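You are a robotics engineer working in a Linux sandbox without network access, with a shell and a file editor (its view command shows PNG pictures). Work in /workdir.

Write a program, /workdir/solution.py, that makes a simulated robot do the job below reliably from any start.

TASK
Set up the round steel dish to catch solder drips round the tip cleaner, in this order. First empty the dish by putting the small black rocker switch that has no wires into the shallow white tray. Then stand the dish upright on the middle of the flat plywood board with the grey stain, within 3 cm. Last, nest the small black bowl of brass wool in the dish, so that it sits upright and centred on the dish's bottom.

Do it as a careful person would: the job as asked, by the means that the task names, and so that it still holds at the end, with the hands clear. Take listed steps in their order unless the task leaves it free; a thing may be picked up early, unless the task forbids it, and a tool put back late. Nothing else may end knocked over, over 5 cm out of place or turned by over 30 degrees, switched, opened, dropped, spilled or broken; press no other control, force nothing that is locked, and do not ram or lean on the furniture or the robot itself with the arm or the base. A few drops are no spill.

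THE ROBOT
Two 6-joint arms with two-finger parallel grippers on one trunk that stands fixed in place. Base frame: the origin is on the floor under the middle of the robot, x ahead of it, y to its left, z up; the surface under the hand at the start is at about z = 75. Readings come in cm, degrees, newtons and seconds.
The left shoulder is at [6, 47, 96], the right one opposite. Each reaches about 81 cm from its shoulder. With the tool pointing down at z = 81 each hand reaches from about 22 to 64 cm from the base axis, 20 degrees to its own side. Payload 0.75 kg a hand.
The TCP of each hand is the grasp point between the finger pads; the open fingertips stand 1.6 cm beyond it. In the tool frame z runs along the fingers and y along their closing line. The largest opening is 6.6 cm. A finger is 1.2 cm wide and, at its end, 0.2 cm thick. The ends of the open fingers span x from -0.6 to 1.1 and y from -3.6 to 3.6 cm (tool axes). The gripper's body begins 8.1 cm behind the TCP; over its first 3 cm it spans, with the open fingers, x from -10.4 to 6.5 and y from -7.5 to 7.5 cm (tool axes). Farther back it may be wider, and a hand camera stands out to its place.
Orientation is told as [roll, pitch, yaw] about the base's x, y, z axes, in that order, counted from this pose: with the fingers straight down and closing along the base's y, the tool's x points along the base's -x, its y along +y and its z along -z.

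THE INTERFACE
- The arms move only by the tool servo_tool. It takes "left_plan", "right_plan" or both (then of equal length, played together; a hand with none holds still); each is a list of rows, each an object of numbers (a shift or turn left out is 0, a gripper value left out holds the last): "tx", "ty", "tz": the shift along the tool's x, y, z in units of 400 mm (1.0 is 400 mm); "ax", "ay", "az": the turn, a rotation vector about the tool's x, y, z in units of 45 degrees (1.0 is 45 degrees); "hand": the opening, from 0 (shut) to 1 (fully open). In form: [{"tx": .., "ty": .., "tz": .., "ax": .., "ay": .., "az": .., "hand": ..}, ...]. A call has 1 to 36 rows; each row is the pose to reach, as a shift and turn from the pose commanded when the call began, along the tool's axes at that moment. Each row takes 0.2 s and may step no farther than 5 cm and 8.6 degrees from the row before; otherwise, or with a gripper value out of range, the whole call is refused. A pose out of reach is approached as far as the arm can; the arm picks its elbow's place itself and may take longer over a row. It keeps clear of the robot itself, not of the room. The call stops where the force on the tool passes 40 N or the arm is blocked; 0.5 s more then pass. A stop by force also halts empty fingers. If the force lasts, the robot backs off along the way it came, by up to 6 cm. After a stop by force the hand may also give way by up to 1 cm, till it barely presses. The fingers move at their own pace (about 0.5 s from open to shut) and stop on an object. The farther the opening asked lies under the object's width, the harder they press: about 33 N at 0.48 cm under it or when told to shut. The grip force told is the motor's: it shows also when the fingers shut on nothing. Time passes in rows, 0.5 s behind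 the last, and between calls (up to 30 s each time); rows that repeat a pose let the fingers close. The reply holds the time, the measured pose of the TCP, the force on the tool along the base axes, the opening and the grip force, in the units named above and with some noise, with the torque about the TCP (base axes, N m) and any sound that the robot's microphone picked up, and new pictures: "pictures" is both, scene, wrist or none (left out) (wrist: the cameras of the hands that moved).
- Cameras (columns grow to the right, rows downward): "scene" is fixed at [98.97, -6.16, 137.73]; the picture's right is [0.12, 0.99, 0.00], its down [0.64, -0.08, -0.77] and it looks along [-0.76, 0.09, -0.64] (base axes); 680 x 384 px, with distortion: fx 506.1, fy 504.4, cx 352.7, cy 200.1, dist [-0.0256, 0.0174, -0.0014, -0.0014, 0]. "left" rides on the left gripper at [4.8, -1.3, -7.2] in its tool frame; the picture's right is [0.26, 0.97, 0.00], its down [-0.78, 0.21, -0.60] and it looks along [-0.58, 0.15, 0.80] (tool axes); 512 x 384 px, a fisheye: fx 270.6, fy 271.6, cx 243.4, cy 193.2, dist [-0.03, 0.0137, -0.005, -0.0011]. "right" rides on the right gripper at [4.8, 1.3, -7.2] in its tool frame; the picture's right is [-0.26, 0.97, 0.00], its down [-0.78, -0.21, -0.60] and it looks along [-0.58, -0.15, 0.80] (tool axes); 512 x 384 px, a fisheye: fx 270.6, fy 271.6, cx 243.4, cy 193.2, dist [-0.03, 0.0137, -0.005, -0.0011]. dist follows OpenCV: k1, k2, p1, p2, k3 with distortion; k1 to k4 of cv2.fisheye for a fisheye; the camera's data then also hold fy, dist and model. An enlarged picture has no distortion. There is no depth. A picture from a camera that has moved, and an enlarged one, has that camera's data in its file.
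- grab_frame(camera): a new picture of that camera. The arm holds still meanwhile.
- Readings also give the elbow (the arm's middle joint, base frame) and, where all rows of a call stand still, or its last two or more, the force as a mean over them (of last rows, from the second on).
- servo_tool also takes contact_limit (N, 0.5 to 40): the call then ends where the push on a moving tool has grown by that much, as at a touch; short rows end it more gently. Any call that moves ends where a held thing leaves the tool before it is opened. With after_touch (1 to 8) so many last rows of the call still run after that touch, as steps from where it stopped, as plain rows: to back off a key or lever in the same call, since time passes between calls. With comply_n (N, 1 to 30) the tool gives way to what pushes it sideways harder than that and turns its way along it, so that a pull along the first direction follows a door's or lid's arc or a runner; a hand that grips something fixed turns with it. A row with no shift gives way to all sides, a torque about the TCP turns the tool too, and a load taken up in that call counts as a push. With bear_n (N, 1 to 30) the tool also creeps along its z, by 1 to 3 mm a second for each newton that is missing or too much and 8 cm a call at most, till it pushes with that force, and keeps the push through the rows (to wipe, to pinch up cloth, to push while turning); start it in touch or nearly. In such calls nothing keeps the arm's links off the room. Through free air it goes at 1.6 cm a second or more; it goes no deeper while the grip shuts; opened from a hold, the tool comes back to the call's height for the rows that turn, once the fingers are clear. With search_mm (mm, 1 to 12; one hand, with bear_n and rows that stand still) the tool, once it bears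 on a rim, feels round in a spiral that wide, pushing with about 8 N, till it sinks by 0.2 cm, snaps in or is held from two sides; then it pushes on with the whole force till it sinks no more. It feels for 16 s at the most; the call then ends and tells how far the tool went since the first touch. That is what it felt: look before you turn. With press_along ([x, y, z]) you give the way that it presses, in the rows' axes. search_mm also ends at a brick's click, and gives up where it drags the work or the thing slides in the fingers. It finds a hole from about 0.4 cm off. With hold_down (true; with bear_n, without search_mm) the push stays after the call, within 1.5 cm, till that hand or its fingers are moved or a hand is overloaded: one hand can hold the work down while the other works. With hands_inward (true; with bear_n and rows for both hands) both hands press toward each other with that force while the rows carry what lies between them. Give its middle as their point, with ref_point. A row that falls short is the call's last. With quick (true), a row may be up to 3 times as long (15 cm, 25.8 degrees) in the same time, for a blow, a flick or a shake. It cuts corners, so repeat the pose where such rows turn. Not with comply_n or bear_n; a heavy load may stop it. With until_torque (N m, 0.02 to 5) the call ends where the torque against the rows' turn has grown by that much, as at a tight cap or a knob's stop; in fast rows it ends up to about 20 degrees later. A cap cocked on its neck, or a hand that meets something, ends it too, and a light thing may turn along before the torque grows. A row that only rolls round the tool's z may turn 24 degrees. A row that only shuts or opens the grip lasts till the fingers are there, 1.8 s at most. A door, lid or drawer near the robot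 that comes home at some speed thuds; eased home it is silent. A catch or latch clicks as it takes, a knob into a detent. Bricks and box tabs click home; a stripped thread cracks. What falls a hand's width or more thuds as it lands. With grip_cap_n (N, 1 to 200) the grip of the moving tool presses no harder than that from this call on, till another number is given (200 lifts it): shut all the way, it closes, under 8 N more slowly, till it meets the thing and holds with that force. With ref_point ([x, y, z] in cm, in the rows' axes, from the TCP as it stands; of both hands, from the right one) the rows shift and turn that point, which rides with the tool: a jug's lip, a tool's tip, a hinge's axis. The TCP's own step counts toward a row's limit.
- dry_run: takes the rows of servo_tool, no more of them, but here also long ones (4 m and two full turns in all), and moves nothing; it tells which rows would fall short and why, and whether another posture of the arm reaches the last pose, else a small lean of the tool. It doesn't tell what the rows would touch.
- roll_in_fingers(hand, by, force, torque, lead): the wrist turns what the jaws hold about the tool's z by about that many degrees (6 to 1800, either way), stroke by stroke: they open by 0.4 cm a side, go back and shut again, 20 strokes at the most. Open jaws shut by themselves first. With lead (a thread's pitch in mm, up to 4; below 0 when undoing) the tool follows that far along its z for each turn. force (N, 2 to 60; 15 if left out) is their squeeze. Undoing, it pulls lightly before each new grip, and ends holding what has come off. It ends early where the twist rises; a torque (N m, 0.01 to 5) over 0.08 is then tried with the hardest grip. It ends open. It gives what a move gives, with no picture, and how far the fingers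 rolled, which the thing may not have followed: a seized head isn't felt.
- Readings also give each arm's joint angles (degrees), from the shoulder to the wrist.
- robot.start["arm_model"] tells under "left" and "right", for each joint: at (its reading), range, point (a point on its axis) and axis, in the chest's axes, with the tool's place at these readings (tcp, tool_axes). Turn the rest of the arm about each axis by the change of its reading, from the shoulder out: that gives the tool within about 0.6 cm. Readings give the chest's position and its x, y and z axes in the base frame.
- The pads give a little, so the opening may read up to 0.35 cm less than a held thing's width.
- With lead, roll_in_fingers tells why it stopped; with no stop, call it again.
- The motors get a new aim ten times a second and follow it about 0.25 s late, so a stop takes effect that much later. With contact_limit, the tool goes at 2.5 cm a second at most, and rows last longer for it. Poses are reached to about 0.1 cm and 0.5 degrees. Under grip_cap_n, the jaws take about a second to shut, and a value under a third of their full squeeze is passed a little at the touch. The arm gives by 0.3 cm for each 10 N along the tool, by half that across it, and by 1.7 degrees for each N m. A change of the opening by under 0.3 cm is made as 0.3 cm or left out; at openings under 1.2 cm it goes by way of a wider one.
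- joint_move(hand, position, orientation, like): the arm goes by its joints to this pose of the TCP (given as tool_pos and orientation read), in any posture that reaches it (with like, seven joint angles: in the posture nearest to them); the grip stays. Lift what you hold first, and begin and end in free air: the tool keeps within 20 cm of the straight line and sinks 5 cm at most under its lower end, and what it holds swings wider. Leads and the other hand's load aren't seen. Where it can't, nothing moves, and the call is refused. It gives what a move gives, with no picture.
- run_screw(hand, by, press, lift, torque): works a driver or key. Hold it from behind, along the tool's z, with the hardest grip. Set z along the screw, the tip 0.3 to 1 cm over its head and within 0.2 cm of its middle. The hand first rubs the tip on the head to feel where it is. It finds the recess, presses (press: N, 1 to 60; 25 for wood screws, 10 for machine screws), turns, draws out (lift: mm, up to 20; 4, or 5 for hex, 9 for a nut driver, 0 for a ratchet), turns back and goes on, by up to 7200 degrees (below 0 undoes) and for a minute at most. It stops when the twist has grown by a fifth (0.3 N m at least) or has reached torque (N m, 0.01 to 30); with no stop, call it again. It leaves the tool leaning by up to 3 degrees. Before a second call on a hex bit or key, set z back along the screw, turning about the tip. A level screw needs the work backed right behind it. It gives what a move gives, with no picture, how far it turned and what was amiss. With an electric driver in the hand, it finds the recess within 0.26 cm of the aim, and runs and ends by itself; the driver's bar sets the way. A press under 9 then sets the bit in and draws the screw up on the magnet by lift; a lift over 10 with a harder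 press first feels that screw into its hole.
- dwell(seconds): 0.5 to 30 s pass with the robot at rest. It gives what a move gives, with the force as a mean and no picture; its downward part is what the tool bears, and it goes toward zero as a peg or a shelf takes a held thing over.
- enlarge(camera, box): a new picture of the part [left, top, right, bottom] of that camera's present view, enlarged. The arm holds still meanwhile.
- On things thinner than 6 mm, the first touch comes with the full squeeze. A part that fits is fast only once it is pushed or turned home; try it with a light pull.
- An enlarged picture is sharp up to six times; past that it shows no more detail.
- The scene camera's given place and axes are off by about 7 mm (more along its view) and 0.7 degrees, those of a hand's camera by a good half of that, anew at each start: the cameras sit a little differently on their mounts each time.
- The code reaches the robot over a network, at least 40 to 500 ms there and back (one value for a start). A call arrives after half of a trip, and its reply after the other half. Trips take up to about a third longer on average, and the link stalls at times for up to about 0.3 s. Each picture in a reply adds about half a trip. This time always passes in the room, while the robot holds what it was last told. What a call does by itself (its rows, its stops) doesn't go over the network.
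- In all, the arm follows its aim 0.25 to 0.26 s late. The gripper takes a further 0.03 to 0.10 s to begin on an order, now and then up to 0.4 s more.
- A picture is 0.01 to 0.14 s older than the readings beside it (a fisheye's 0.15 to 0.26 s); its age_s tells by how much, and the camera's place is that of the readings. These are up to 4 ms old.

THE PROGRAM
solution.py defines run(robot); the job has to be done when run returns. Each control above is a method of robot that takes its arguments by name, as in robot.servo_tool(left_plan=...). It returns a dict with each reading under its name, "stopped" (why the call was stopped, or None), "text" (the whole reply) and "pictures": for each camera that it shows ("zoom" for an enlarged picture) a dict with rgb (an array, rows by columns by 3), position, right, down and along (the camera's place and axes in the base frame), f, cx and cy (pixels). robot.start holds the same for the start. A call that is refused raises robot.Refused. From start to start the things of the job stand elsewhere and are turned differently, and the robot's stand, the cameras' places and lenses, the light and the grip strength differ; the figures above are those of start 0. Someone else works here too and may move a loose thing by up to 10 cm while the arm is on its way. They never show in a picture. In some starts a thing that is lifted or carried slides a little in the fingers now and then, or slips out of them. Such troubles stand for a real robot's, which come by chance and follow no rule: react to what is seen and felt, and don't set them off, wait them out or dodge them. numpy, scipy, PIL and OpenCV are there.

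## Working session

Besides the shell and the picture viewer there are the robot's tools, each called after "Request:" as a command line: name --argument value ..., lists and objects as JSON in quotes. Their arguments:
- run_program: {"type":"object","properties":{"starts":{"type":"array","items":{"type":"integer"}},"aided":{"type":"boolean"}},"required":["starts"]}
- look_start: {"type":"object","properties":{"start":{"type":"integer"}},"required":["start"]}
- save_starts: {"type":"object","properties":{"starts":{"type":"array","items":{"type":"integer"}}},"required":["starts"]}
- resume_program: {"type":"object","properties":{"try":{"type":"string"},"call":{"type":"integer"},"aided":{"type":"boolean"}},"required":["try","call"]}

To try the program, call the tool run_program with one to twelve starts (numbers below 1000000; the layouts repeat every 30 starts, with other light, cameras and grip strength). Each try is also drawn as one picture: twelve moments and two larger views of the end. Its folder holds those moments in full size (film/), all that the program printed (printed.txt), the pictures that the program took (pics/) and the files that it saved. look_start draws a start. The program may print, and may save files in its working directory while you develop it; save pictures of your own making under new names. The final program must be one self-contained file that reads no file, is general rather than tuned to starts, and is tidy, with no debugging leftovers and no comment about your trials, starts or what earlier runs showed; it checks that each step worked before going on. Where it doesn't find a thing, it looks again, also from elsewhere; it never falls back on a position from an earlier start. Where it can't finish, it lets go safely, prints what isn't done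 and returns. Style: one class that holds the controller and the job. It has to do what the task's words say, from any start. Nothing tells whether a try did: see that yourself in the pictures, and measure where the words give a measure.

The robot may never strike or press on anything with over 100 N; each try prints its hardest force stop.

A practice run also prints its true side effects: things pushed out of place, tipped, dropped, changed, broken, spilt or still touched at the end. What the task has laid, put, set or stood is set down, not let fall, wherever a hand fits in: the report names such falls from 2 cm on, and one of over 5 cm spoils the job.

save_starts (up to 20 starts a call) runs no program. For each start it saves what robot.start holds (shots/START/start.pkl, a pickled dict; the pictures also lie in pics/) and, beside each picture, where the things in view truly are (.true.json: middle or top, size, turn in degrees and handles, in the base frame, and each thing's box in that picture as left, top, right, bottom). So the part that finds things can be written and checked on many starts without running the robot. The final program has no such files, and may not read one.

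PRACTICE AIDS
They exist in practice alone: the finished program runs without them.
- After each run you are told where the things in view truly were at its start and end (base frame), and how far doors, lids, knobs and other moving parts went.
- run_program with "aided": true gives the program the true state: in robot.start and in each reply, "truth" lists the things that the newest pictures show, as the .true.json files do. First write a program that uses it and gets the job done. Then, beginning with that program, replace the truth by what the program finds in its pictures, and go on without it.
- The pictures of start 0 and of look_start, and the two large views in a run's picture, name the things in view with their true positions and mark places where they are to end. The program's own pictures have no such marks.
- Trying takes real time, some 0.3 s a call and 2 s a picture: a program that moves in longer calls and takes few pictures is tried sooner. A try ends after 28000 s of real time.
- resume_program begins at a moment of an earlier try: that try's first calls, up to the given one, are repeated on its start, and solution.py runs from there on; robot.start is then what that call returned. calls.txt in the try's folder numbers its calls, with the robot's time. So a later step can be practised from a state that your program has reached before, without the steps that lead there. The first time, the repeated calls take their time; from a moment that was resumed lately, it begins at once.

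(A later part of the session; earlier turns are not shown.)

```bash
cd /workdir && cat src/f_bench.py src/g_job.py
```

```text
    # ------------------------------------------------------------ the bench

    def outside(self, name, points):
        """How far these points lie outside a thing's outline, and how far above its top."""
        thing, local = THINGS[name], apply(np.linalg.inv(self.place[name]), points)
        flat = np.abs(local[..., :2]) if len(thing.size) == 2 else np.hypot(local[..., :1], local[..., 1:2])
        return (flat - thing.size).max(axis=-1), local[..., 2] - thing.top

    def larger(self, name):
        return [other for other in list(THINGS)[:list(THINGS).index(name)] if other in self.place]

    def bearers(self, name, point, margin=0.0):
        """The things that would be under or round a thing set down at point."""
        return [other for other in self.larger(name) if self.outside(other, point)[0] < margin]

    def floor(self, name, points):
        """The heights at which a thing set down at these points would stand."""
        floors = [np.where(self.outside(other, points)[0] < 0, self.place[other][2, 3] + THINGS[other].floor, 0)
                  for other in self.larger(name)]
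        return np.max(floors, axis=0, initial=TABLE)

    def standing(self, name, point):
        """The pose of a thing set down upright at point."""
        return frame([point[0], point[1], self.floor(name, point)])

    def resting(self, name, turned):
        """The pose of a thing that is turned so, with its middle over the origin and its lowest point level with it."""
        points = apply(turned, self.body(name))
        return frame(-np.r_[points.mean(axis=0)[:2], points[:, 2].min()]) @ turned

    def middle(self, name):
        return apply(self.place[name], 0.6 * THINGS[name].top * UP)

    def in_way(self, name):
        """The things that stay behind when this one is lifted."""
        return [other for other in self.place
                if other != name and not (name == "dish" and name in self.bearers(other, self.middle(other)))]

    def gap(self, name, points):
        """The least room between these points and the table or the walls of the other things."""
        gaps = [points[:, 2].min() - TABLE + 0.3]
        for other in self.in_way(name):
            thing, (aside, above) = THINGS[other], self.outside(other, points)
            if thing.floor < thing.top:
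                aside = np.abs(aside + 0.1 - thing.taper * np.minimum(above, 0)) - 0.1
            gaps.append(np.maximum(aside, above).min())
        return min(gaps)

    def rise(self, name, points):
        """How far these points have to rise to pass clear over the table and the other things."""
        rise = TABLE + 2.4 - points[:, 2].min()
        for other in self.in_way(name):
            aside, above = self.outside(other, points)
            rise = np.max(1.1 - above[aside < 1.2], initial=rise)
        return rise

    def free_place(self, name, near):
        """The standing pose closest to near on a clear stretch of the table."""
        points = np.stack(np.meshgrid(np.arange(36, 56), np.arange(-20, 21), TABLE), axis=-1).reshape(-1, 3)
        room = np.min([self.outside(other, points)[0] for other in self.in_way(name)], axis=0)
        cost = np.linalg.norm(points - near, axis=1) + 20 * np.maximum(THINGS[name].size[0] + 3 - room, 0)
        return self.standing(name, points[cost.argmin()])

    def search(self, view, name, centre, reach, doubt):
        """The best fit of a thing within reach of centre in one view, or None."""
        score, pose = self.detect(view, name, self.standing(name, centre)[:3, 3], reach)
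        if score < 0.4:
            return None
        sight = view.pose[:3, 3] - apply(pose, THINGS[name].top * UP)
        pose[:3, 3] += sight * (self.standing(name, pose[:3, 3])[2, 3] - pose[2, 3]) / sight[2]
        found = self.fit_thing(view, name, pose, doubt)
        if found.support < 0.9 and name == "switch":
            lying = [pose @ frame(UP, yaw * UP) @ frame(turn=(0, 82, 0)) @ frame(-1.3 * UP)
                     for yaw in range(0, 360, 45)]
            fits = [self.fit_thing(view, name, guess, (1, 1, 0.3, 5, 5, 25)) for guess in lying]
            found = max([found] + fits, key=lambda fit: fit.support - 0.05 * (fit is not found))
        elif found.support < 0.7 and name == "dish":
            tilted = self.fit_thing(view, name, pose, (2, 2, 1, 15, 15, 10), (1.2, 0.6, 0.3, 0.15))
            found = tilted if tilt(tilted.pose) > 6 and tilted.support > found.support + 0.15 else found
        if reach < WIDE:
            return found if found.support > 0.62 and found.seen > 0.42 else None
        sure = found.support > 0.8 and found.seen > 0.55
        return found if sure and (name != "board" or self.stained(view, found.pose)) else None

    def note(self, name, pose, exact=True):
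        """Keep a thing's place if it is exact or new; a thing that has moved undoes its steps."""
        last = self.place.get(name, frame())
        if tilt(pose) < 5:
            pose = nudged(pose, np.r_[0, 0, 0, np.degrees(np.cross(pose[:3, 2], UP))])
        middle, tipped = 0.6 * THINGS[name].top * UP, abs(tilt(pose) - tilt(last)) > 8
        moved = np.linalg.norm(apply(pose - last, middle)) > 1.2 or (tipped and name != "switch")
        if moved:
            self.done -= {step for step, target in STEPS.items() if name in (step, target)}
        if moved or exact:
            self.place[name] = pose

    def see(self, view, name, reach=12.0, centre=None):
        """Note a thing's place from one view: True if found, False if gone, None if hidden."""
        view = self.masked(view, [apply(self.tool(hand) @ np.linalg.inv(grasp), self.body(held))
                                  for hand, (held, grasp) in self.held.items()])
        last = self.place.get(name, frame(BENCH))
        close = np.linalg.norm(view.pose[:3, 3] - last[:3, 3]) < 30
        height = 0.5 if close and name in ("dish", "bowl") else 0.02
        lean = 4 if tilt(last) > 1 else 0.05
        there = self.fit_thing(view, name, last, (0.5, 0.5, height, lean, lean, 4))
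        found = there if there.support > 0.62 and there.seen > 0.28 else None
        for area in ((last[:3, 3], 4.0), (last[:3, 3] if centre is None else centre, reach)):
            found = found or self.search(view, name, *area, (2, 2, height, 0.05, 0.05, 10))
        if not found:
            return False if there.seen > 0.28 and there.support < 0.4 else None
        self.note(name, found.pose, close)
        return True

    def see_fallen(self, views, centre, reach):
        """Note the bowl's pose, at any tilt, that these views bear out together. False if none."""
        best = (0.2, None)
        for view in views:
            upright = [self.search(view, "bowl", *area, (2, 2, 0.3, 0.05, 0.05, 10))
                       for area in ((centre, reach), (self.place["dish"][:3, 3], 3.0))]
            guesses = self.detect_fallen(view, centre, reach)[:8]
            for guess in guesses + [found.pose for found in upright if found]:
                for pose in (guess, guess @ FLIP):
                    if not any(self.right_way_round(other, pose) for other in views):
                        continue
                    pose = self.fit_thing(view, "bowl", pose, (1, 1, 0.6, 8, 8, 8), (0.4, 0.2, 0.15)).pose
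                    fits = [self.fit_thing(other, "bowl", pose, (0.4, 0.4, 0.4, 1, 1, 1)) for other in views]
                    score = sum((fit.support - 0.55) * fit.seen for fit in fits)
                    best = max(best, (score, pose), key=lambda option: option[0])
        if best[1] is not None:
            self.note("bowl", best[1])
        return best[1] is not None

    def survey(self, centre, reach):
        """Views of centre from the nearer hand, the other one and the scene camera, one by one."""
        for hand in sorted(HANDS, key=lambda hand: -SIDE[hand] * centre[1]):
            yield self.look_at(hand, centre)
        self.park(hand)
        yield self.zoom(centre, reach + 3)

    def find(self, name, thorough=False):
        """Look for a thing near its last place, then from elsewhere and all over the bench."""
        last = self.place.get(name, frame(BENCH))[:3, 3]
        if not thorough and self.see(self.zoom(last, 13 + THINGS[name].size[0]), name):
            return
        for centre, reach in [(last, 12.0)] + [(quarter, WIDE) for quarter in QUARTERS]:
            views = self.survey(centre, reach)
            if (self.see_fallen(list(views), centre, reach) if name == "bowl"
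                    else any(self.see(view, name, reach, centre) for view in views)):
                return
        raise RuntimeError(f"I can't find the {name}")

    @staticmethod
    def agreeing(fits):
        """Of these fits of one thing, the group that bears each other out best."""
        groups = [[other for other in fits
                   if np.linalg.norm(difference(other.pose, fit.pose) * [1, 1, 0, 0, 0, 0.3]) < 6] for fit in fits]
        return max(groups, key=lambda group: sum((fit.support - 0.5) * fit.seen for fit in group), default=[])

    def get_bearings(self):
        """Find the things, and calibrate the cameras and the arms on them."""
        sightings, unsearched = {name: [] for name in THINGS if name != "switch"}, cycle(QUARTERS)

        def record(view, doubt):
            for name, fits in sightings.items():
                found = self.search(view, name, self.place[name][:3, 3], 6, doubt) if fits else None
                if not found and len(self.agreeing(fits)) < 2:
                    found = self.search(view, name, BENCH, 32, doubt)
                if found:
                    fits.append(found)
                    pose = self.agreeing(fits)[0].pose
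                    yaw = np.degrees(np.arctan2(pose[1, 0], pose[0, 0]))
                    self.place[name] = self.standing(name, pose[:3, 3]) @ frame(turn=yaw * UP)

        for hand in HANDS:
            self.grip(hand, OPEN)
            self.park(hand)
        record(self.zoom(BENCH, 36), (2, 2, 0.3, 1, 1, 10))
        for hand in HANDS:
            for name, short, roll in STATIONS[hand]:
                point = self.place[name][:3, 3] if name in self.place else next(unsearched)
                view = self.look_at(hand, point, short, roll)
                self.fit_mount(view)
                record(view, (2, 2, 2, 4, 4, 10))
        if not self.place:
            raise RuntimeError("I can't see the things on the bench")
        self.calibrate({name: [fit.trace for fit in self.agreeing(sightings[name])] for name in self.place})
        self.park("right")
        for name in sightings:
            if name not in self.place:
                self.find(name)
        self.place["switch"] = self.standing("switch", self.place["dish"][:3, 3])

    # ------------------------------------------------------ picking, placing

    def grasps(self, name):
        """Ways to hold a thing, each as its cost and the tool's pose in the thing's frame.

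        The dish is held by its wall, all else across its width, and a fallen bowl also by its ends.
        """
        def pinches(wall, leans, cost=0.0):
            return [(cost + (lean / 20) ** 2, wall @ pointing((0, 0, 0), side, lean) @ frame(-PADS))
                    for lean in leans for side in (90, -90)]

        leans, tipped, grasps = range(0, 49, 4), tilt(self.stance(name)), []
        if name == "dish":
            return pinches(frame([5.2, 0, 2.9], (0, 11, 0)), leans)
        for lean in leans:
            for tips, cost in [(0.45, 0.0)] if name == "switch" else [(0.9, 0.0), (1.2, 0.4), (1.5, 1.2)]:
                height = tips + np.cos(np.radians(lean)) + 0.6 * np.sin(np.radians(lean))
                grasps.append(((lean / 22) ** 2 + cost, pointing(height * UP, 0, lean) @ frame(-PADS)))
        if tipped > 100:
            grasps = [(cost + 4, FLIP @ grasp) for cost, grasp in grasps]
        if tipped > 30:
            grasps += pinches(frame([2.0, 0, 1.4], (0, 90, 0)), [0], 2.0)
        return grasps

    def stance(self, name):
        """The frame that a thing is grasped in: the switch is taken from above even if it lies."""
        return self.standing(name, self.middle(name)) if name == "switch" else self.place[name]

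    def best_pose(self, hand, name, stance, grasp, across=UP):
        """The least cost and the tool's pose for this grasp, turned round the thing's axis."""
        points, best = np.vstack(self.hand_parts(GRIPS[name].opening)), (np.inf, None)
        poses = [stance @ frame(turn=yaw * UP) @ grasp for yaw in range(0, 360, 12)]
        costs = [max(self.strain(hand, pose), self.strain(hand, pose @ frame(-APPROACH[0] * UP)) / 2)
                 + 30 * (pose[:2, 1] @ across[:2]) ** 2 for pose in poses]
        for index in np.argsort(costs):
            if costs[index] < best[0]:
                room = self.gap(name, apply(poses[index], points))
                cost = costs[index] + 20 * max(0.5 - room, 0) ** 2
                best = min(best, (cost, poses[index]), key=lambda option: option[0])
        return best

    def setting(self, hand, name, place, grasp):
        """The least cost and the tool's pose to let go of a thing at place."""
        angles, axis, options = LET_GO[quarters(grasp)], unit(np.cross(UP, grasp[:3, 2])), []
        for angle in angles:
            cost, pose = self.best_pose(hand, name, place, self.resting(name, frame(turn=angle * axis)) @ grasp)
            options.append((cost + (angle - angles[0]) / 10, pose))
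        return min(options, key=lambda option: option[0])

    def destination(self, hand, name, grasp, halfway):
        """The cost and the tool's pose for the thing's goal, or for halfway if it needs a new grasp."""
        if quarters(grasp):
            return self.setting(hand, name, halfway, grasp)
        best = self.setting(hand, name, self.standing(name, self.place[STEPS[name]][:3, 3]), grasp)
        helps = np.linalg.norm((halfway - self.place[name])[:2, 3]) > 5 or tilt(self.stance(name)) > 6
        if best[0] > DETOUR and helps:
            cost, pose = self.setting(hand, name, halfway, grasp)
            best = min(best, (cost + DETOUR, pose), key=lambda option: option[0])
        return best

    def plan(self, name):
        """The hand and the grasp that suit both the thing's place and its goal best."""
        stance, halfway, options = self.stance(name), self.free_place(name, BETWEEN), []
        across = self.place[name][:3, 2] if name == "switch" else UP
        for hand in HANDS:
            for cost, grasp in self.grasps(name):
                taking, pose = self.best_pose(hand, name, stance, grasp, across)
                if taking < HOPELESS:
                    cost += taking + self.destination(hand, name, grasp, halfway)[0]
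                    options.append((cost, hand, np.linalg.inv(stance) @ pose))
        cost, hand, grasp = min(options, key=lambda option: option[0], default=(np.inf, None, None))
        if cost > 2 * HOPELESS:
            raise RuntimeError(f"neither hand can take the {name} to the {STEPS[name]}")
        return hand, grasp

    def check(self, hand, name):
        """Look at a thing from the hand, and note if it is where it belongs. Answers as see does."""
        view, target = self.look(hand), STEPS[name]
        for other in self.bearers(name, self.middle(name), 2.0):
            self.see(view, other, 4.0)
        seen = self.see(view, name)
        if name == "switch":
            placed = self.outside(target, self.middle(name))[0] < -0.9
        else:
            off = np.linalg.norm((self.place[name] - self.place[target])[:2, 3])
            placed = off < CENTRED[name] and tilt(self.place[name]) < 6
        if seen and placed and name not in self.dropped:
            self.done.add(name)
        return seen

    def pick(self, name):
        """Close in on a thing, looking at each stage, and grip it. Returns the hand if it holds."""
        hand, grasp = self.plan(name)
        self.park(OTHER[hand])
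        self.withdraw(hand)
        for back in APPROACH:
            stance = self.stance(name)
            goal = stance @ grasp @ frame(-back * UP)
            arrived = self.move(hand, goal, 2.5 if back > 5 else 0.5)
            arrived = arrived and (back > 5 or self.trim(hand, goal, 0.3 if back else 0.2))
            seen = self.check(hand, name)
            shift = np.linalg.norm(difference(self.stance(name), stance)[:5] * [1, 1, 1, 0.1, 0.1])
            lost = not seen if back and not quarters(grasp) else seen is False
            if not arrived or lost or name in self.done or shift > (2.0 if back > 3 else 0.5):
                self.withdraw(hand)
                return None
            if back > 5:
                self.grip(hand, GRIPS[name].opening)
        self.held[hand] = name, np.linalg.inv(self.stance(name)) @ self.tool(hand)
        self.dropped.discard(name)
        self.grip(hand, 0, GRIPS[name].force)
        return hand if self.holds(hand) else None

    def holds(self, hand):
        """Whether the fingers still hold their thing; if not, they let go and draw back."""
        name, grasp = self.held[hand]
        low, high = GRIPS[name].held
        if low < self.opening(hand) < high and "left the tool" not in str(self.reading["stopped"]):
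            return True
        lost = (self.tool(hand) @ np.linalg.inv(grasp))[:3, 3]
        self.place[name] = self.standing(name, lost)
        if lost[2] > self.place[name][2, 3] + 3.5:
            self.dropped.add(name)
        self.release(hand)
        return False

    def measure_hold(self, hand, view):
        """Find how the held dish or bowl now sits; it can slide on the pads and turn between them."""
        name, grasp = self.held[hand]
        if name == "switch" or quarters(grasp):
            return
        tool, doubt = self.tool(hand), (0.6, 0.2, 0.6, 5 if name == "dish" else 2, 10, 3)
        pads, pose = tool @ frame(PADS), tool @ np.linalg.inv(grasp)
        best = self.fit_thing(view, name, pose, doubt, pivot=pads)
        for turn, slide in product((0, 14, -14), (0, 0.9, 1.8)):
            if best.support < 0.85:
                guess = pads @ frame(slide * UP, (0, turn, 0)) @ np.linalg.inv(pads) @ pose
                found = self.fit_thing(view, name, guess, doubt, (1.0, 0.5, 0.3, 0.15), pads)
                best = found if found.support > best.support + 0.1 else best
        if best.support > 0.55:
            self.held[hand] = name, np.linalg.inv(best.pose) @ tool

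    def carry(self, hand, goal):
        """Take the held thing to above goal, low but clear of all. False if it is lost."""
        name, grasp = self.held[hand]
        points = np.vstack(self.hand_parts(self.opening(hand)) + [apply(np.linalg.inv(grasp), self.body(name))])
        poses = np.array(self.line(hand, goal, 1.2))
        needed = np.array([pose[2, 3] + self.rise(name, apply(pose, points)) for pose in poses])
        apart = np.linalg.norm(poses[:, None, :2, 3] - poses[:, :2, 3], axis=2)
        poses[:, 2, 3] = (needed - np.maximum(apart - 1.5, 0)).max(axis=1)
        if poses[0, 2, 3] > self.tool(hand)[2, 3] + 0.4:
            self.move(hand, poses[0], 0.6)
        if self.holds(hand) and len(poses) > 2:
            self.follow(hand, poses)
        return hand in self.held and self.holds(hand)

    def touch_down(self, hand, goal):
        """Lower the held thing in short steps till it bears. False if it is lost or stays well above goal."""
        self.move(hand, frame(0.7 * UP) @ goal, 0.5)
        heights = [np.inf, np.inf]
        while self.holds(hand):
            heights.append(self.tool(hand)[2, 3] - goal[2, 3])
            if not -0.05 < heights[-1] < 2.0 or heights[-3] - heights[-1] < 0.12:
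                return heights[-1] < 1.2
            self.follow(hand, [frame(max(heights[-1] - 0.4, -0.2) * UP) @ goal] * 2)
        return False

    def release(self, hand):
        name, _ = self.held.pop(hand)
        self.grip(hand, min(GRIPS[name].opening + 0.8, OPEN))
        self.withdraw(hand)
        self.grip(hand, OPEN)

    def put(self, hand, aside=False):
        """Set the held thing down at its goal, or on a free place if that can't be done."""
        name, grasp = self.held[hand]
        start, target, goal = self.place[name][:3, 3], STEPS[name], self.tool(hand)
        for attempt in range(10):
            if not self.carry(hand, goal):
                return
            view = self.look(hand)
            self.measure_hold(hand, view)
            grasp, earlier = self.held[hand][1], list(STEPS)[:list(STEPS).index(name)]
            if not aside and not self.see(view, target, 4.0):
                centre = self.place[target][:3, 3]
                aside = self.see(self.zoom(centre, 13 + THINGS[target].size[0]), target) is False
            aside = aside or attempt > 6 or not self.done.issuperset(earlier)
            if aside:
                goal = self.setting(hand, name, self.free_place(name, start), grasp)[1]
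            else:
                goal = self.destination(hand, name, grasp, self.free_place(name, BETWEEN))[1]
            tool = self.tool(hand)
            if np.linalg.norm(difference(goal, tool) * [1, 1, 0, 0.2, 0.2, 0.05]) > 1.5 and attempt < 9:
                continue
            self.trim(hand, frame((tool - goal)[2, 3] * UP) @ goal, 0.6)
            if self.holds(hand) and self.touch_down(hand, goal):
                break
            if hand not in self.held:
                return
        self.place[name] = self.standing(name, (self.tool(hand) @ np.linalg.inv(grasp))[:3, 3])
        self.release(hand)
        self.check(hand, name)

    # -------------------------------------------------------------- the job

    def work(self):
        self.get_bearings()
        name = None
        for _ in range(20):
            last, name = name, next((name for name in STEPS if name not in self.done), None)
            if name is None:
                for hand in HANDS:
                    self.park(hand)
                for name in THINGS:
                    self.find(name)
                if self.done == set(STEPS):
                    return
            else:
                self.find(STEPS[name])
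                self.find(name, thorough=name == last)
                hand = self.pick(name)
                if hand:
                    self.put(hand)
        raise RuntimeError("too many tries")

    def run(self):
        try:
            self.work()
        except (RuntimeError, self.robot.Refused) as trouble:
            print("Stopped:", trouble)
            for hand in list(self.held):
                self.put(hand, aside=True)
        for hand in HANDS:
            self.park(hand)
        for name, target in STEPS.items():
            print(f"{name} to {target}:", "done" if name in self.done else "NOT done")
```

```bash
cd /workdir && cat src/z_dev.py && cat tools/brief.sh tools/odd.sh tools/w26.py tools/dev.py tools/ed.py && ls tools runs | head -150
```

```text
import pickle as _pk, time as _tm, sys as _sys
np.set_printoptions(linewidth=220, suppress=True, precision=2)
_OUT=open('dev.txt','w',buffering=1)
_NAMES={'steel dish':'dish','sleeve tray':'tray','plywood offcut':'board','brass wool tip cleaner':'bowl','spare rocker switch':'switch'}
def _truth(r): return {_NAMES[t['name']]:t for t in r.get('truth',[]) or [] if 'centre' in t and t['name'] in _NAMES}
class Dev(DripCatcher):
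    def __init__(s, robot):
        s.log=[]; s.truth={}; s.calls=0; me=s
        class Spy:
            start=_OLD[0] if _CFG else robot.start; Refused=robot.Refused
            def __getattr__(_, name):
                def call(**k):
                    r=getattr(robot,name)(**k); me.calls+=1; T=_truth(r)
                    if r.get('pictures'):
                        for n,t in T.items():
                            o=me.truth.get(n)
                            if o and n not in [a for a,b in me.held.values()] and np.linalg.norm(np.subtract(o['centre'],t['centre']))>.25: print('   ## truth',n,o['centre'],'->',t['centre'],'tilt',t['tilt'],file=_OUT)
                        me.truth.update(T); f=_sys._getframe(); tag=[]
                        while f: tag.append(f.f_code.co_name); f=f.f_back
                        tag=' '.join(t for t in tag[::-1] if t in ('get_bearings','pick','put','check','find'))
                        cam=k['camera']; pic=dict(list(r['pictures'].values())[0]); pic['rgb']=cv2.imencode('.png',pic['rgb'])[1]
                        me.log.append(dict(tag=tag,call=me.calls,cam=cam,pic=pic,reading={a:b for a,b in me.reading.items() if a not in('pictures','truth','arm_model')},truth=T,error={a:b.copy() for a,b in me.error.items()},mount={a:b.copy() for a,b in me.mount.items()},place={a:b.copy() for a,b in me.place.items()},held=dict(me.held)))
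                    if name=='servo_tool' and any(w in r.get('text','') for w in ('short','commanded','reach')) and not r.get('stopped'): print('   !! [%d]'%me.calls,[l[:500] for l in r['text'].split('\n') if any(w in l for w in ('short','commanded','reach'))])
                    if r.get('stopped'): print('   !! [%d] stopped'%me.calls,r['stopped'])
                    if 'sound' in r.get('text','').lower() or 'heard' in r.get('text','').lower(): print('   !! [%d]'%me.calls,[l for l in r['text'].split('\n') if 'sound' in l.lower() or 'heard' in l.lower()])
                    return r
                return call
        super().__init__(Spy()); s.truth=_truth(robot.start)
    def zoom(s,*a):
        v=super().zoom(*a)
        if _os.path.exists('/workdir/blind'): v.free=v.free*0
        return v
    def p(s,*a): print('  [%d|%d]'%(s.calls,len(s.log)-1),*a,file=_OUT)
    def st(s,hand,goal): return ('err',difference(s.tool(hand),goal),'q',s.angles(hand).round(),'F',s.reading[hand+'_ft_force'],'w',s.opening(hand))
    def off(s,name,pose):
        t=s.truth.get(name)
        return '' if t is None else 'off %s true tilt %d'%(apply(pose,UP*t['size'][2]/2)-t['centre'],t['tilt'])
    def move(s,hand,goal,pace=2.0):
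        r=super().move(hand,goal,pace); s.p('move',hand,goal[:3,3],'lean %.0f'%np.degrees(np.arccos(-goal[2,2])),*s.st(hand,goal)); return r
    def trim(s,hand,goal,depth=0.2):
        n=s.calls; r=super().trim(hand,goal,depth); s.p('trim',r,s.calls-n,*s.st(hand,goal)); return r
    def carry(s,hand,goal):
        r=super().carry(hand,goal); s.p('carry',r,goal[:3,3],*s.st(hand,goal)); return r
    def follow(s,hand,poses):
        r=super().follow(hand,poses); s.zs=getattr(s,'zs',[])+[(s.tool(hand)[2,3],s.reading[hand+'_ft_force'][2])]; return r
    def touch_down(s,hand,goal):
        s.zs=[]; r=super().touch_down(hand,goal); s.p('touch',r,' '.join('%.2f(%.0f)'%(z-goal[2,3],f) for z,f in s.zs),*s.st(hand,goal)); return r
    def grip(s,hand,width,force=200):
        super().grip(hand,width,force); s.p('grip',hand,width,force,'->',s.opening(hand),s.reading[hand+'_grasp_force'])
    def calibrate(s,S):
        t=_tm.time(); super().calibrate(S); s.p('calib',s.error,'n',{k:len(v) for k,v in S.items()},'%.1fs'%(_tm.time()-t))
        for n,P in s.place.items(): s.p('  ',n,s.off(n,P))
    def plan(s,name):
        t=_tm.time(); hand,grasp=super().plan(name); pose=s.stance(name)@grasp
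        s.p('PLAN',name,hand,'q',quarters(grasp),'lean %.0f'%np.degrees(np.arccos(-pose[2,2])),'strain %.1f gap %.2f'%(s.strain(hand,pose),s.gap(name,apply(pose,np.vstack(s.hand_parts(GRIPS[name].opening))))),'%.1fs'%(_tm.time()-t)); return hand,grasp
    def fit_thing(s,views,name,*a,**k):
        f=super().fit_thing(views,name,*a,**k); s.fits=getattr(s,'fits',[])+[f]; return f
    def fs(s): return ' '.join('%.2f/%.2f'%(f.support,f.seen) for f in s.fits)
    def see(s,view,name,*a,**k):
        s.fits=[]; r=super().see(view,name,*a,**k); f=max(s.fits,key=lambda f:f.support)
        s.p('see',view.camera,name,r,s.fs(),*((f.pose[:3,3],'tilt %.0f'%tilt(f.pose),f.pose[:2,2] if tilt(f.pose)>10 else '',s.off(name,f.pose)) if r else ())); return r
    def see_fallen(s,views,*a):
        t=_tm.time(); r=super().see_fallen(views,*a); P=s.place['bowl']; s.p('FALLEN',r,P[:3,3],'tilt %.0f'%tilt(P),P[:2,2],s.off('bowl',P),'%.1fs'%(_tm.time()-t)); return r
    def measure_hold(s,hand,view):
        s.fits=[]; name,g0=s.held[hand]; super().measure_hold(hand,view); P=s.tool(hand)@np.linalg.inv(s.held[hand][1])
        s.p('hold',name,s.fs(),'slid',difference(np.linalg.inv(s.held[hand][1]),np.linalg.inv(g0)),'tilt %.1f'%tilt(P),s.off(name,P))
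    def check(s,hand,name):
        r=super().check(hand,name)
        if name in s.done: s.p('DONE',name,(s.place[name]-s.place[STEPS[name]])[:3,3])
        return r
    def get_bearings(s):
        if not _CFG: return super().get_bearings()
        e=_OLD[1][_CFG['entry']]; s.error=e['error']; s.mount=dict(e['mount']); s.place=e['place']; s.held=dict(e['held']); s.done=set(_CFG['done'])
        s.reading={**e['reading'],'stopped':None}; s.aim={h:s.told_pose(h) for h in HANDS}
        exec(_CFG['code'],{**globals(),'s':s})
    def drop(s,off,name='bowl',target='dish',ang=0,pics=True):
        hand=list(s.held)[0]; grasp=s.held[hand][1]; goal=s.destination(hand,name,grasp,s.free_place(name,BETWEEN))[1]
        d=(s.tool(hand)-goal)[:3,3]*[1,1,0]; d=apply(frame(turn=ang*UP),d/np.linalg.norm(d)); 
        if s.carry(hand,frame(d*off)@goal): s.grip(hand,OPEN); s.holds(hand)
        if pics: s.pics(s.place[name][:3,3])
    def pics(s,c):
        for h in HANDS: s.park(h)
        s.zoom(c,15)
        for h in HANDS: s.look_at(h,c)
        print('NOW',s.truth['bowl'],s.truth['dish'])
import os as _os, json as _js
_CFG=_js.load(open('/workdir/resume.json')) if _os.path.exists('/workdir/resume.json') else None
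_OLD=_pk.load(open('/workdir/runs/%s/log.pkl'%_CFG['run'],'rb')) if _CFG else None
def run(robot):
    d=Dev(robot)
    try: d.run()
    finally:
        _pk.dump((d.robot.start,d.log),open('log.pkl','wb'))
        T=d.truth
        if len(T)==5: print('TRUE dish-board %.2f bowl-dish %.2f switch-tray %.2f tilts'%tuple(np.linalg.norm(np.subtract(T[a]['centre'],T[b]['centre'])[:2]) for a,b in (('dish','board'),('bowl','dish'),('switch','tray'))),[T[a]['tilt'] for a in ('dish','bowl','switch')],'calls',d.calls,'pics',len(d.log))
#!/bin/sh
grep "PLAN\|FALLEN\|truth\|touch\|grip .* 0 \|hold\|see .* $2\|!!\|trim False\|Stopped" /workdir/runs/$1/dev.txt | cut -c1-${3:-140}
#!/bin/sh
for d in /workdir/runs/$1_*; do echo "== ${d##*/}"; grep "PLAN\|FALLEN\|truth\|!!\|trim False\|carry False\|touch False\|see .* False" $d/dev.txt | sed 's/strain.*//; s/  */ /g' | cut -c1-${2:-90} | tr '\n' ';'; echo; done
from dev import *
K=load(); ims=[]
for a in sys.argv[1:]:
    run,i,name=a.split(':'); start,log=runlog(run); e=log[int(i)]; c,v=replay(K,start,e); P=c.place[name]
    f=c.fit_thing(v,name,P,(.5,.5,.5 if name=='dish' else .02,.05,.05,4)); print(a,P[:3,3],f.pose[:3,3],f.support,e['truth'][name]['centre'])
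    ims.append(overlay(c,v,e['pic']['rgb'],[(name,f)],2))
sheet(ims,2)
import sys,json,pickle,glob,time
import numpy as np, cv2
np.set_printoptions(linewidth=220,suppress=True,precision=2)
def load(parts=None):
    src=''.join(open(f).read() for f in sorted(glob.glob('/workdir/src/[a-y]_*.py')))
    open('/workdir/view/core.py','w').write(src); sys.path.insert(0,'/workdir/view')
    import core; return core
NAMES={'steel dish':'dish','sleeve tray':'tray','plywood offcut':'board','brass wool tip cleaner':'bowl','spare rocker switch':'switch'}
def tr(L):
    return {NAMES[t['name']]:t for t in L if 'centre' in t and t['name'] in NAMES}
def shot(i):
    s=pickle.load(open(f'/workdir/shots/{i}/start.pkl','rb')); T={}
    for c in ['scene','left','right']: T.update(tr(json.load(open(f'/workdir/shots/{i}/pics/000_{c}.true.json'))['things']))
    return s,T
class Fake:
    def __init__(s,start): s.start=start
def overlay(c,view,rgb,fits,k=2):
    im=cv2.resize(rgb,None,fx=k,fy=k,interpolation=cv2.INTER_CUBIC)
    m=cv2.resize(view.free,None,fx=k,fy=k)<.5; im[m]=(im[m]*.7+np.array([0,0,70])).astype('u1')
    for name,f in fits:
        P,_=c.outline(view,c.shape(view,name,f.pose),f.pose)
        for u in c.project(view,P@f.pose[:3,:3].T+f.pose[:3,3]):
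            if np.abs(u).max()<5000: cv2.circle(im,tuple(int(round(a)) for a in (u+.5)*k-.5),1,(0,255,0),-1)
    return im
def sheet(ims,cols,out='/workdir/view/a.png',W=1800):
    w=max(i.shape[1] for i in ims); h=max(i.shape[0] for i in ims); S=np.zeros((h*((len(ims)+cols-1)//cols),w*cols,3),'u1')
    for k,i in enumerate(ims): S[k//cols*h:k//cols*h+i.shape[0],k%cols*w:k%cols*w+i.shape[1]]=i
    if S.shape[1]>W: S=cv2.resize(S,(W,S.shape[0]*W//S.shape[1]),interpolation=cv2.INTER_AREA)
    cv2.imwrite(out,S[...,::-1])
def runlog(name):
    start,log=pickle.load(open(f'/workdir/runs/{name}/log.pkl','rb'))
    for e in log: e['pic']['rgb']=cv2.imdecode(e['pic']['rgb'],cv2.IMREAD_COLOR)
    return start,log
def replay(K,start,e,c=None):
    c=c or K.DripCatcher(Fake(start)); c.reading=e['reading']; c.error=e['error']; c.mount=dict(e['mount']); c.place=e['place']
    return c,c.make_view(e['cam'],e['pic'])
def tpos(t): return np.r_[t['centre'][:2],t['foot_top_z'][0]]
def sub(f,*pairs):
    f='/workdir/src/'+f; s=open(f).read()
    for a,b in zip(pairs[::2],pairs[1::2]):
        assert s.count(a)==1,(f,a,s.count(a))
        s=s.replace(a,b)
    open(f,'w').write(s)
def between(f,a,b,new):
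    f='/workdir/src/'+f; s=open(f).read(); i=s.index(a); j=s.index(b,i); open(f,'w').write(s[:i]+new+s[j:])
runs:
002_start0
003_start0
004_start0
004_start1
004_start2
005_start4
005_start8
006_start1
007_start1
008_start2
009_start3
010_start3
011_start3
012_start0
012_start1
013_start2
013_start3
013_start4
013_start5
013_start6
013_start7
014_start10
014_start11
014_start12
014_start13
014_start14
014_start15
014_start16
014_start17
014_start18
014_start19
014_start8
014_start9
015_start12
016_start10
017_start10
018_start10
019_start10
020_start10
021_start12
022_start12
023_start12
024_start12
025_start12
026_start10
027_start10
028_start10
029_start10
030_start10
031_start13
032_start30
032_start31
032_start32
032_start33
032_start34
032_start35
032_start36
032_start37
032_start38
032_start39
033_start30
033_start40
033_start41
033_start42
033_start43
033_start44
034_start30
034_start40
034_start48
035_start40
035_start41
035_start43
035_start45
035_start46
035_start47
035_start49
035_start60
035_start61
035_start62
035_start63
035_start64

tools:
a4.py
a5.py
a6.py
base.py
brief.sh
cfg.sh
dev.py
e1.py
e2.py
e3.py
e4.py
e5_tail.py
e6_tail.py
ed.py
fing.py
fingfit.py
ident.py
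mk.sh
odd.sh
pnp.py
sheet.py
t1.py
t2.py
t3.py
t4.py
t5.py
t6.py
t7.py
t8.py
t9.py
tab.py
tab2.py
v1.py
v2.py
v3.py
v4.py
w1.py
w10.py
w11.py
w12.py
w13.py
w14.py
w15.py
w16.py
w17.py
w18.py
w19.py
w2.py
w20.py
w21.py
w22.py
w23.py
w24.py
w25.py
w26.py
w3.py
w4.py
w5.py
w6.py
w7.py
w8.py
w9.py
```

```bash
cd /workdir/tools && cat ../runs/035_start62/dev.txt | cut -c1-170 | sed -n 1,110p; cat ../runs/035_start62/printed.txt | tail -20
```

```text
  [1|-1] grip left 6.6 200 -> 6.6 0.1
  [2|-1] move left [ 25.93  30.28 102.  ] lean 0 err [ 0.14 -0.12  0.5  -0.6  -0.41  0.2 ] q [ 40. -18. 116.   0.  82.   0.] F [6.4, -7.7, 2.8] w 6.6
  [3|-1] grip right 6.6 200 -> 6.6 0.0
  [4|-1] move right [ 25.93 -30.3  102.  ] lean 0 err [-0.03  0.13 -0.01  0.51  0.17 -0.1 ] q [ 40. -18. 116.   0.  81.  -0.] F [9.1, 9.9, 5.2] w 6.6
  [6|0] move left [32.81 24.71 92.03] lean 3 err [-0.27  0.16 -0.53  0.77  0.92 -0.26] q [ 40.   3. 115.   0.  60.  -0.] F [-11.1, 7.4, 0.0] w 6.6
  [8|1] move left [25.58 10.14 94.34] lean 28 err [ 0.2   0.04 -0.12  0.61 -0.58  0.25] q [ 62.   0. 118.  -2.  34.  36.] F [-3.6, 9.8, 0.6] w 6.6
  [10|2] move left [48.6  13.27 92.14] lean 7 err [-0.18 -0.18  0.3  -0.7   0.45 -0.31] q [ 38.  36.  63.   1.  74. -36.] F [-18.2, 14.2, -5.0] w 6.6
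  [12|3] move left [37.15 22.34 94.34] lean 28 err [ 0.23 -0.06  0.23 -0.25 -0.31 -0.03] q [ 38.  -4. 122.   0.  33.  -0.] F [11.3, -7.0, 0.4] w 6.6
  [14|4] move left [44.51  1.58 93.48] lean 22 err [-0.3   0.28 -0.4   0.5  -0.1   0.14] q [50. 35. 65. -1. 58. 20.] F [-14.5, 17.3, -3.5] w 6.6
  [16|5] move left [ 25.93  30.28 102.  ] lean 0 err [ 0.04 -0.22  0.47 -1.17 -0.46 -0.01] q [ 40. -19. 116.   1.  82.  -0.] F [8.0, -8.3, 2.6] w 6.6
  [17|5] move right [ 26.19 -15.67  94.02] lean 26 err [ 0.04 -0.    0.03 -0.45 -0.25  0.16] q [ 57.  -7. 126.  -1.  36.   0.] F [0.7, -1.1, 6.9] w 6.6
  [19|6] move right [ 47.26 -11.28  92.17] lean 7 err [-0.27  0.   -0.23 -0.02  0.74  0.03] q [41. 36. 64.  0. 74. 35.] F [-17.3, -15.0, -2.9] w 6.6
  [21|7] move right [38.8  -7.8  94.34] lean 28 err [ 0.36  0.03 -0.13 -0.23 -0.31 -0.24] q [ 50.  16.  96.  -1.  40. -35.] F [12.5, 13.8, 0.1] w 6.6
  [23|8] move right [44.91 -0.49 93.96] lean 26 err [-0.5  -0.11  0.18  0.04  0.2   0.19] q [50. 35. 65.  0. 55.  0.] F [-14.6, -16.7, -3.3] w 6.6
  [25|9] move right [30.7  -8.66 92.03] lean 3 err [ 0.42  0.29  0.09  0.03 -0.47 -0.01] q [57. 22. 87. -0. 68. 20.] F [11.6, 15.2, -0.6] w 6.6
  [26|10] calib {'left': array([ 0.86,  0.39, -0.89, -2.59,  0.73,  2.79]), 'right': array([-0.27, -0.06, -0.37,  1.62,  0.34,  2.91]), 'scene': array([ 0.82,  0.18,  1.2
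  [26|10]    board off [0.07 0.19 0.  ] true tilt 0
  [26|10]    tray off [-0.03  0.2   0.  ] true tilt 0
  [26|10]    dish off [-0.1   0.29  0.05] true tilt 0
  [26|10]    bowl off [0.1  0.27 0.  ] true tilt 0
  [27|10] move right [ 25.93 -30.3  102.  ] lean 0 err [-0.16 -0.14  0.21  0.9  -0.11  0.28] q [ 40. -19. 117.  -1.  81.  -4.] F [8.9, 9.5, 2.3] w 6.6
  [28|11] see scene tray True 1.00/1.00 [35.98 22.28 75.  ] tilt 0  off [-0.02  0.18 -0.  ] true tilt 0
  [29|12] see scene switch True 1.00/1.00 [52.89 10.35 75.4 ] tilt 0  off [-0.11  0.35  0.05] true tilt 0
  [29|12] PLAN switch left q 0 lean 12 strain 0.1 gap 1.13 0.4s
  [30|12] move left [51.3  11.45 87.47] lean 12 err [ 0.05  0.06 -0.37  1.02  1.   -0.09] q [37. 42. 62.  2. 65. -0.] F [-20.0, 13.9, -0.7] w 6.6
  [31|13] see left dish True 1.00/0.93 [53.04 10.24 74.96] tilt 0  off [0.04 0.24 0.01] true tilt 0
  [31|13] see left switch True 1.00/1.00 [53.18 10.17 75.4 ] tilt 0  off [0.18 0.17 0.05] true tilt 0
  [32|13] grip left 3.2 200 -> 3.2 0.2
  [33|13] move left [52.5  10.66 82.05] lean 12 err [-0.22  0.05 -0.07  0.26  0.31  0.02] q [37. 48. 61.  2. 59. -0.] F [-18.0, 12.8, 2.0] w 3.2
  [37|13] trim True 4 err [ 0.03 -0.06  0.16 -0.31 -0.25 -0.03] q [37. 48. 61.  2. 58. -1.] F [-8.1, 6.3, 3.4] w 3.2
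  [38|14] see left dish True 1.00/0.60 [53.08 10.3  75.  ] tilt 0  off [0.08 0.3  0.05] true tilt 0
  [38|14] see left switch True 1.00/1.00 [53.22 10.23 75.41] tilt 0  off [0.22 0.23 0.06] true tilt 0
  [39|14] move left [52.88 10.47 80.13] lean 12 err [-0.2   0.24 -0.31  0.47  0.16 -0.2 ] q [37. 51. 61.  2. 57. -1.] F [-17.3, 13.4, 2.9] w 3.2
  [40|14] trim True 1 err [ 0.04 -0.04 -0.18 -0.17 -0.35 -0.16] q [37. 51. 60.  2. 56. -1.] F [-17.9, 13.8, 3.2] w 3.2
  [41|15] see left dish True 1.00/0.56 [53.11 10.25 75.03] tilt 0  off [0.11 0.25 0.08] true tilt 0
  [41|15] see left switch True 0.74/1.00 [53.25 10.18 75.42] tilt 0  off [0.25 0.18 0.07] true tilt 0
  [42|15] move left [53.33 10.12 77.72] lean 12 err [ 0.17 -0.13 -0.03 -0.21 -0.21  0.19] q [37. 55. 57.  2. 56. -0.] F [-20.2, 15.5, 3.0] w 3.2
  [48|15] trim False 6 err [-0.06  0.26 -0.36  0.72  0.49 -0.31] q [37. 55. 57.  2. 56. -1.] F [-21.4, 15.3, 3.3] w 3.2
  [49|16] see left dish True 1.00/0.47 [53.18 10.29 75.02] tilt 0  off [0.18 0.29 0.07] true tilt 0
  [49|16] see left switch True 0.59/0.97 0.59/0.97 0.60/1.00 0.46/1.00 0.67/1.00 0.71/0.92 0.80/0.99 0.69/0.93 0.53/0.97 0.64/1.00 [54.65 10.47 76.71] tilt 72 [-0.94 -0.1
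  [50|16] move left [51.87 11.35 86.  ] lean 11 err [ 0.23 -0.28  0.17 -0.3  -0.55  0.4 ] q [37. 44. 61.  2. 63. -0.] F [17.9, -13.8, -4.0] w 3.2
  [51|17] see scene tray None 0.00/0.00
  [52|17] move left [32.17 25.43 92.03] lean 3 err [-0.27 -0.03 -0.28 -0.34  0.05 -0.29] q [ 39.   0. 119.   3.  58.  -3.] F [10.4, -7.6, -2.6] w 3.2
  [53|18] see left tray True 1.00/0.82 [35.79 22.43 75.01] tilt 0  off [-0.21  0.33  0.01] true tilt 0
  [54|18] move left [49.66 14.21 92.17] lean 7 err [-0.1   0.16 -0.22  0.6   0.72  0.31] q [36. 36. 64.  2. 74. -3.] F [-18.1, 13.2, -4.3] w 3.2
  [55|19] see left switch True 0.93/0.82 [54.46 10.36 76.71] tilt 72 [-0.95 -0.11] off [0.37 0.24 0.56] true tilt 0
  [55|19] PLAN switch left q 0 lean 12 strain 0.6 gap 1.13 0.2s
  [56|19] move left [51.35 10.23 87.49] lean 12 err [ 0.12  0.23 -0.02  0.17 -0.26 -0.31] q [41. 45. 56. -6. 70. 41.] F [-17.5, 15.6, -0.6] w 3.2
  [57|20] see left dish True 1.00/0.75 [53.02 10.3  74.96] tilt 0  off [0.02 0.3  0.01] true tilt 0
  [57|20] see left switch True 0.49/1.00 1.00/1.00 [53.16 10.3  75.37] tilt 0  off [0.16 0.3  0.02] true tilt 0
  [58|20] grip left 3.2 200 -> 3.2 0.0
  [59|20] move left [52.32 10.3  82.05] lean 12 err [ 0.05 -0.36  0.39 -0.45 -0.3  -0.16] q [40. 51. 55. -6. 64. 41.] F [-3.3, 3.3, 3.2] w 3.2
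  [65|20] trim False 6 err [-0.07  0.25 -0.64  0.66  0.47 -0.16] q [40. 52. 56. -6. 64. 41.] F [-12.3, 11.3, 3.1] w 3.2
  [66|21] see left dish True 1.00/0.61 [53.09 10.3  75.01] tilt 0  off [0.09 0.3  0.06] true tilt 0
  [66|21] see left switch True 0.79/0.94 [53.25 10.31 75.37] tilt 0  off [0.25 0.31 0.02] true tilt 0
  [67|21] move left [51.32 10.5  86.  ] lean 12 err [ 0.   -0.2   0.48 -0.49 -0.42 -0.1 ] q [41. 46. 56. -6. 68. 41.] F [15.3, -13.0, -3.1] w 3.2
  [68|22] see scene tray None 0.13/0.05
  [69|22] move left [31.99 25.56 92.03] lean 3 err [ 0.13  0.07 -0.34 -0.06 -0.23  0.45] q [ 38.   0. 119.   2.  58.  -2.] F [11.4, -9.4, -2.6] w 3.2
  [70|23] see left tray True 1.00/0.80 [35.89 22.37 75.01] tilt 0  off [-0.11  0.27  0.01] true tilt 0
  [71|23] move left [48.7  13.84 92.1 ] lean 6 err [-0.28  0.15 -0.23  0.63  0.94 -0.51] q [37. 36. 64.  3. 75. -3.] F [-18.8, 13.3, -3.3] w 3.2
  [72|24] see left switch True 1.00/0.99 [53.11 10.13 75.37] tilt 0  off [0.11 0.13 0.02] true tilt 0
  [72|24] PLAN switch left q 0 lean 12 strain 0.2 gap 1.13 0.2s
  [73|24] move left [51.51 11.3  87.48] lean 12 err [ 0.01  0.14 -0.05 -0.21 -0.07  0.06] q [37. 42. 63.  2. 63. -0.] F [-16.4, 14.3, 0.7] w 3.2
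  [74|25] see left dish True 1.00/0.81 [53.01 10.26 74.96] tilt 0  off [0.01 0.26 0.01] true tilt 0
  [74|25] see left switch True 1.00/1.00 [53.16 10.17 75.38] tilt 0  off [0.16 0.17 0.03] true tilt 0
  [75|25] grip left 3.2 200 -> 3.2 0.1
  [76|25] move left [52.48 10.66 82.05] lean 12 err [-0.05 -0.12  0.26  0.03 -0.14 -0.06] q [38. 48. 61.  2. 59. -0.] F [-12.4, 10.7, 2.2] w 3.2
  [78|25] trim True 2 err [-0.03  0.02  0.2   0.46 -0.24  0.34] q [38. 48. 61.  1. 59.  0.] F [-0.6, 1.8, 2.5] w 3.2
  [79|26] see left dish True 1.00/0.62 [53.1  10.28 75.01] tilt 0  off [0.1  0.28 0.06] true tilt 0
  [79|26] see left switch True 1.00/1.00 [53.25 10.2  75.39] tilt 0  off [0.25 0.2  0.04] true tilt 0
  [80|26] move left [52.91 10.45 80.15] lean 12 err [-0.34  0.15 -0.1   0.32  0.28 -0.13] q [37. 51. 61.  2. 57. -0.] F [-18.1, 13.5, 3.2] w 3.2
  [82|26] trim True 2 err [ 0.    0.01 -0.02 -0.17 -0.35 -0.06] q [37. 51. 60.  2. 56. -1.] F [-16.0, 10.2, 2.2] w 3.2
  [83|27] see left dish True 1.00/0.56 [53.14 10.26 75.  ] tilt 0  off [0.14 0.26 0.05] true tilt 0
  [83|27] see left switch True 0.76/1.00 [53.28 10.2  75.4 ] tilt 0  off [0.28 0.2  0.05] true tilt 0
  [84|27] move left [53.36 10.14 77.69] lean 12 err [-0.06  0.04  0.11  0.12  0.06 -0.08] q [37. 54. 58.  2. 56. -1.] F [-19.0, 14.3, 4.2] w 3.2
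  [84|27] trim True 0 err [-0.06  0.04  0.11  0.12  0.06 -0.08] q [37. 54. 58.  2. 56. -1.] F [-19.0, 14.3, 4.2] w 3.2
  [85|28] see left dish True 1.00/0.49 [53.14 10.26 75.03] tilt 0  off [0.14 0.26 0.08] true tilt 0
  [85|28] see left switch True 0.59/0.89 0.62/0.90 0.69/0.90 0.65/0.94 0.28/1.00 0.67/1.00 0.56/0.86 0.38/1.00 0.56/0.89 0.71/0.88 [54.05  9.1  76.77] tilt 73 [-0.59  0.7
  [86|28] grip left 0 12 -> 1.95 11.8
  [87|28] move left [53.37 10.1  82.6 ] lean 12 err [ 0.08 -0.01  0.08  0.12  0.16  0.05] q [37. 51. 55.  2. 62. -1.] F [4.6, -4.7, -7.2] w 1.95
  [87|28] carry True [53.37 10.1  77.84] err [ 0.08 -0.01  4.85  0.12  0.16  0.05] q [37. 51. 55.  2. 62. -1.] F [4.6, -4.7, -7.2] w 1.95
  [88|29] hold switch  slid [0. 0. 0. 0. 0. 0.] tilt 0.2 off [0.3  0.01 0.06] true tilt 1
  [88|29] see left tray None 0.00/0.00
  [89|30] see scene tray None 0.36/0.14 0.36/0.14 0.36/0.14
  [90|30] carry True [35.84 22.55 77.79] err [ 0.2  -0.16  2.34 -0.3  -0.48 -0.06] q [ 39.  18. 122.   1.  27.   2.] F [11.1, -8.0, -6.5] w 1.95
  [91|31] hold switch  slid [0. 0. 0. 0. 0. 0.] tilt 0.6 off [ 0.5  -0.1   0.01] true tilt 1
  [91|31] see left tray True 1.00/0.52 [36.11 22.31 75.01] tilt 0  off [0.11 0.21 0.01] true tilt 0
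  [92|31] trim True 1 err [-0.09 -0.04 -0.02 -0.18 -0.32 -0.05] q [ 39.  18. 122.   1.  27.   2.] F [9.4, -6.9, -8.8] w 1.95
  [93|31] move left [36.07 22.49 78.48] lean 12 err [-0.14  0.16 -0.1   0.55  0.11  0.18] q [ 39.  21. 122.  -0.  25.   3.] F [3.2, -2.7, 5.5] w 1.95
  [96|31] touch True 0.60(6) 0.05(5) -0.01(9) -0.01(12) err [ 0.07 -0.04 -0.01 -0.37 -0.16  0.02] q [ 39.  22. 122.   1.  23.   2.] F [-7.6, 6.3, 11.7] w 1.95
  [97|31] grip left 4.0 200 -> 3.95 0.0
  [98|31] move left [34.69 23.5  86.  ] lean 12 err [-0.16  0.09 -0.24  0.63  0.4  -0.62] q [ 39.   8. 123.   2.  37.   1.] F [0.8, -2.7, -9.0] w 3.95
  [99|31] grip left 6.6 200 -> 6.6 0.0
   ## truth switch [35.6, 22.3, 78.9] -> [35.7, 22.3, 76.5] tilt 0
  [100|32] see left tray True 1.00/0.91 [36.07 22.29 75.01] tilt 0  off [0.07 0.19 0.01] true tilt 0
  [100|32] see left switch True 1.00/1.00 [35.95 22.49 75.41] tilt 0  off [0.25 0.19 0.06] true tilt 0
  [100|32] DONE switch [-0.12  0.21  0.4 ]
  [101|33] see scene board True 1.00/1.00 [33.32 -4.29 75.  ] tilt 0  off [ 0.12  0.21 -0.  ] true tilt 0
  [102|34] see scene dish True 1.00/1.00 [53.01 10.26 75.03] tilt 0  off [0.01 0.26 0.08] true tilt 0
  [102|34] PLAN dish left q 0 lean 12 strain 0.1 gap 1.91 0.5s
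  [103|34] move left [53.58 17.5  88.42] lean 12 err [-0.02  0.19 -0.24  0.24 -0.02  0.06] q [28. 40. 64. 12. 68. 16.] F [-20.5, 9.7, -2.2] w 6.6
  [104|35] see left dish True 1.00/0.64 [53.   10.19 75.15] tilt 0  off [-0.    0.19  0.2 ] true tilt 0
  [105|35] grip left 2.6 200 -> 2.6 0.2
  [106|35] move left [53.69 16.34 83.16] lean 12 err [ 0.03  0.04  0.06 -0.27 -0.05  0.07] q [29. 45. 65. 12. 62. 16.] F [-3.2, 1.9, 3.4] w 2.6
  [106|35] trim True 0 err [ 0.03  0.04  0.06 -0.27 -0.05  0.07] q [29. 45. 65. 12. 62. 16.] F [-3.2, 1.9, 3.4] w 2.6
  [107|36] see left dish True 1.00/0.53 [53.05 10.21 75.15] tilt 0  off [0.05 0.21 0.2 ] true tilt 0
  [108|36] move left [53.83 15.97 81.2 ] lean 12 err [-0.03 -0.04  0.12  0.12 -0.02 -0.15] q [29. 48. 64. 12. 61. 16.] F [-11.9, 8.6, 2.5] w 2.6
  [108|36] trim True 0 err [-0.03 -0.04  0.12  0.12 -0.02 -0.15] q [29. 48. 64. 12. 61. 16.] F [-11.9, 8.6, 2.5] w 2.6
  [109|37] see left dish True 1.00/0.50 [53.06 10.22 75.12] tilt 0  off [0.06 0.22 0.17] true tilt 0
  [110|37] move left [53.95 15.49 78.72] lean 12 err [ 0.04 -0.03 -0.11  0.08  0.09 -0.05] q [30. 51. 63. 12. 58. 16.] F [-14.2, 9.4, 3.8] w 2.6
Stopped: too many tries
switch to tray: done
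dish to board: NOT done
bowl to dish: NOT done
TRUE dish-board 0.32 bowl-dish 19.05 switch-tray 0.36 tilts [0, 0, 0] calls 333 pics 130
```

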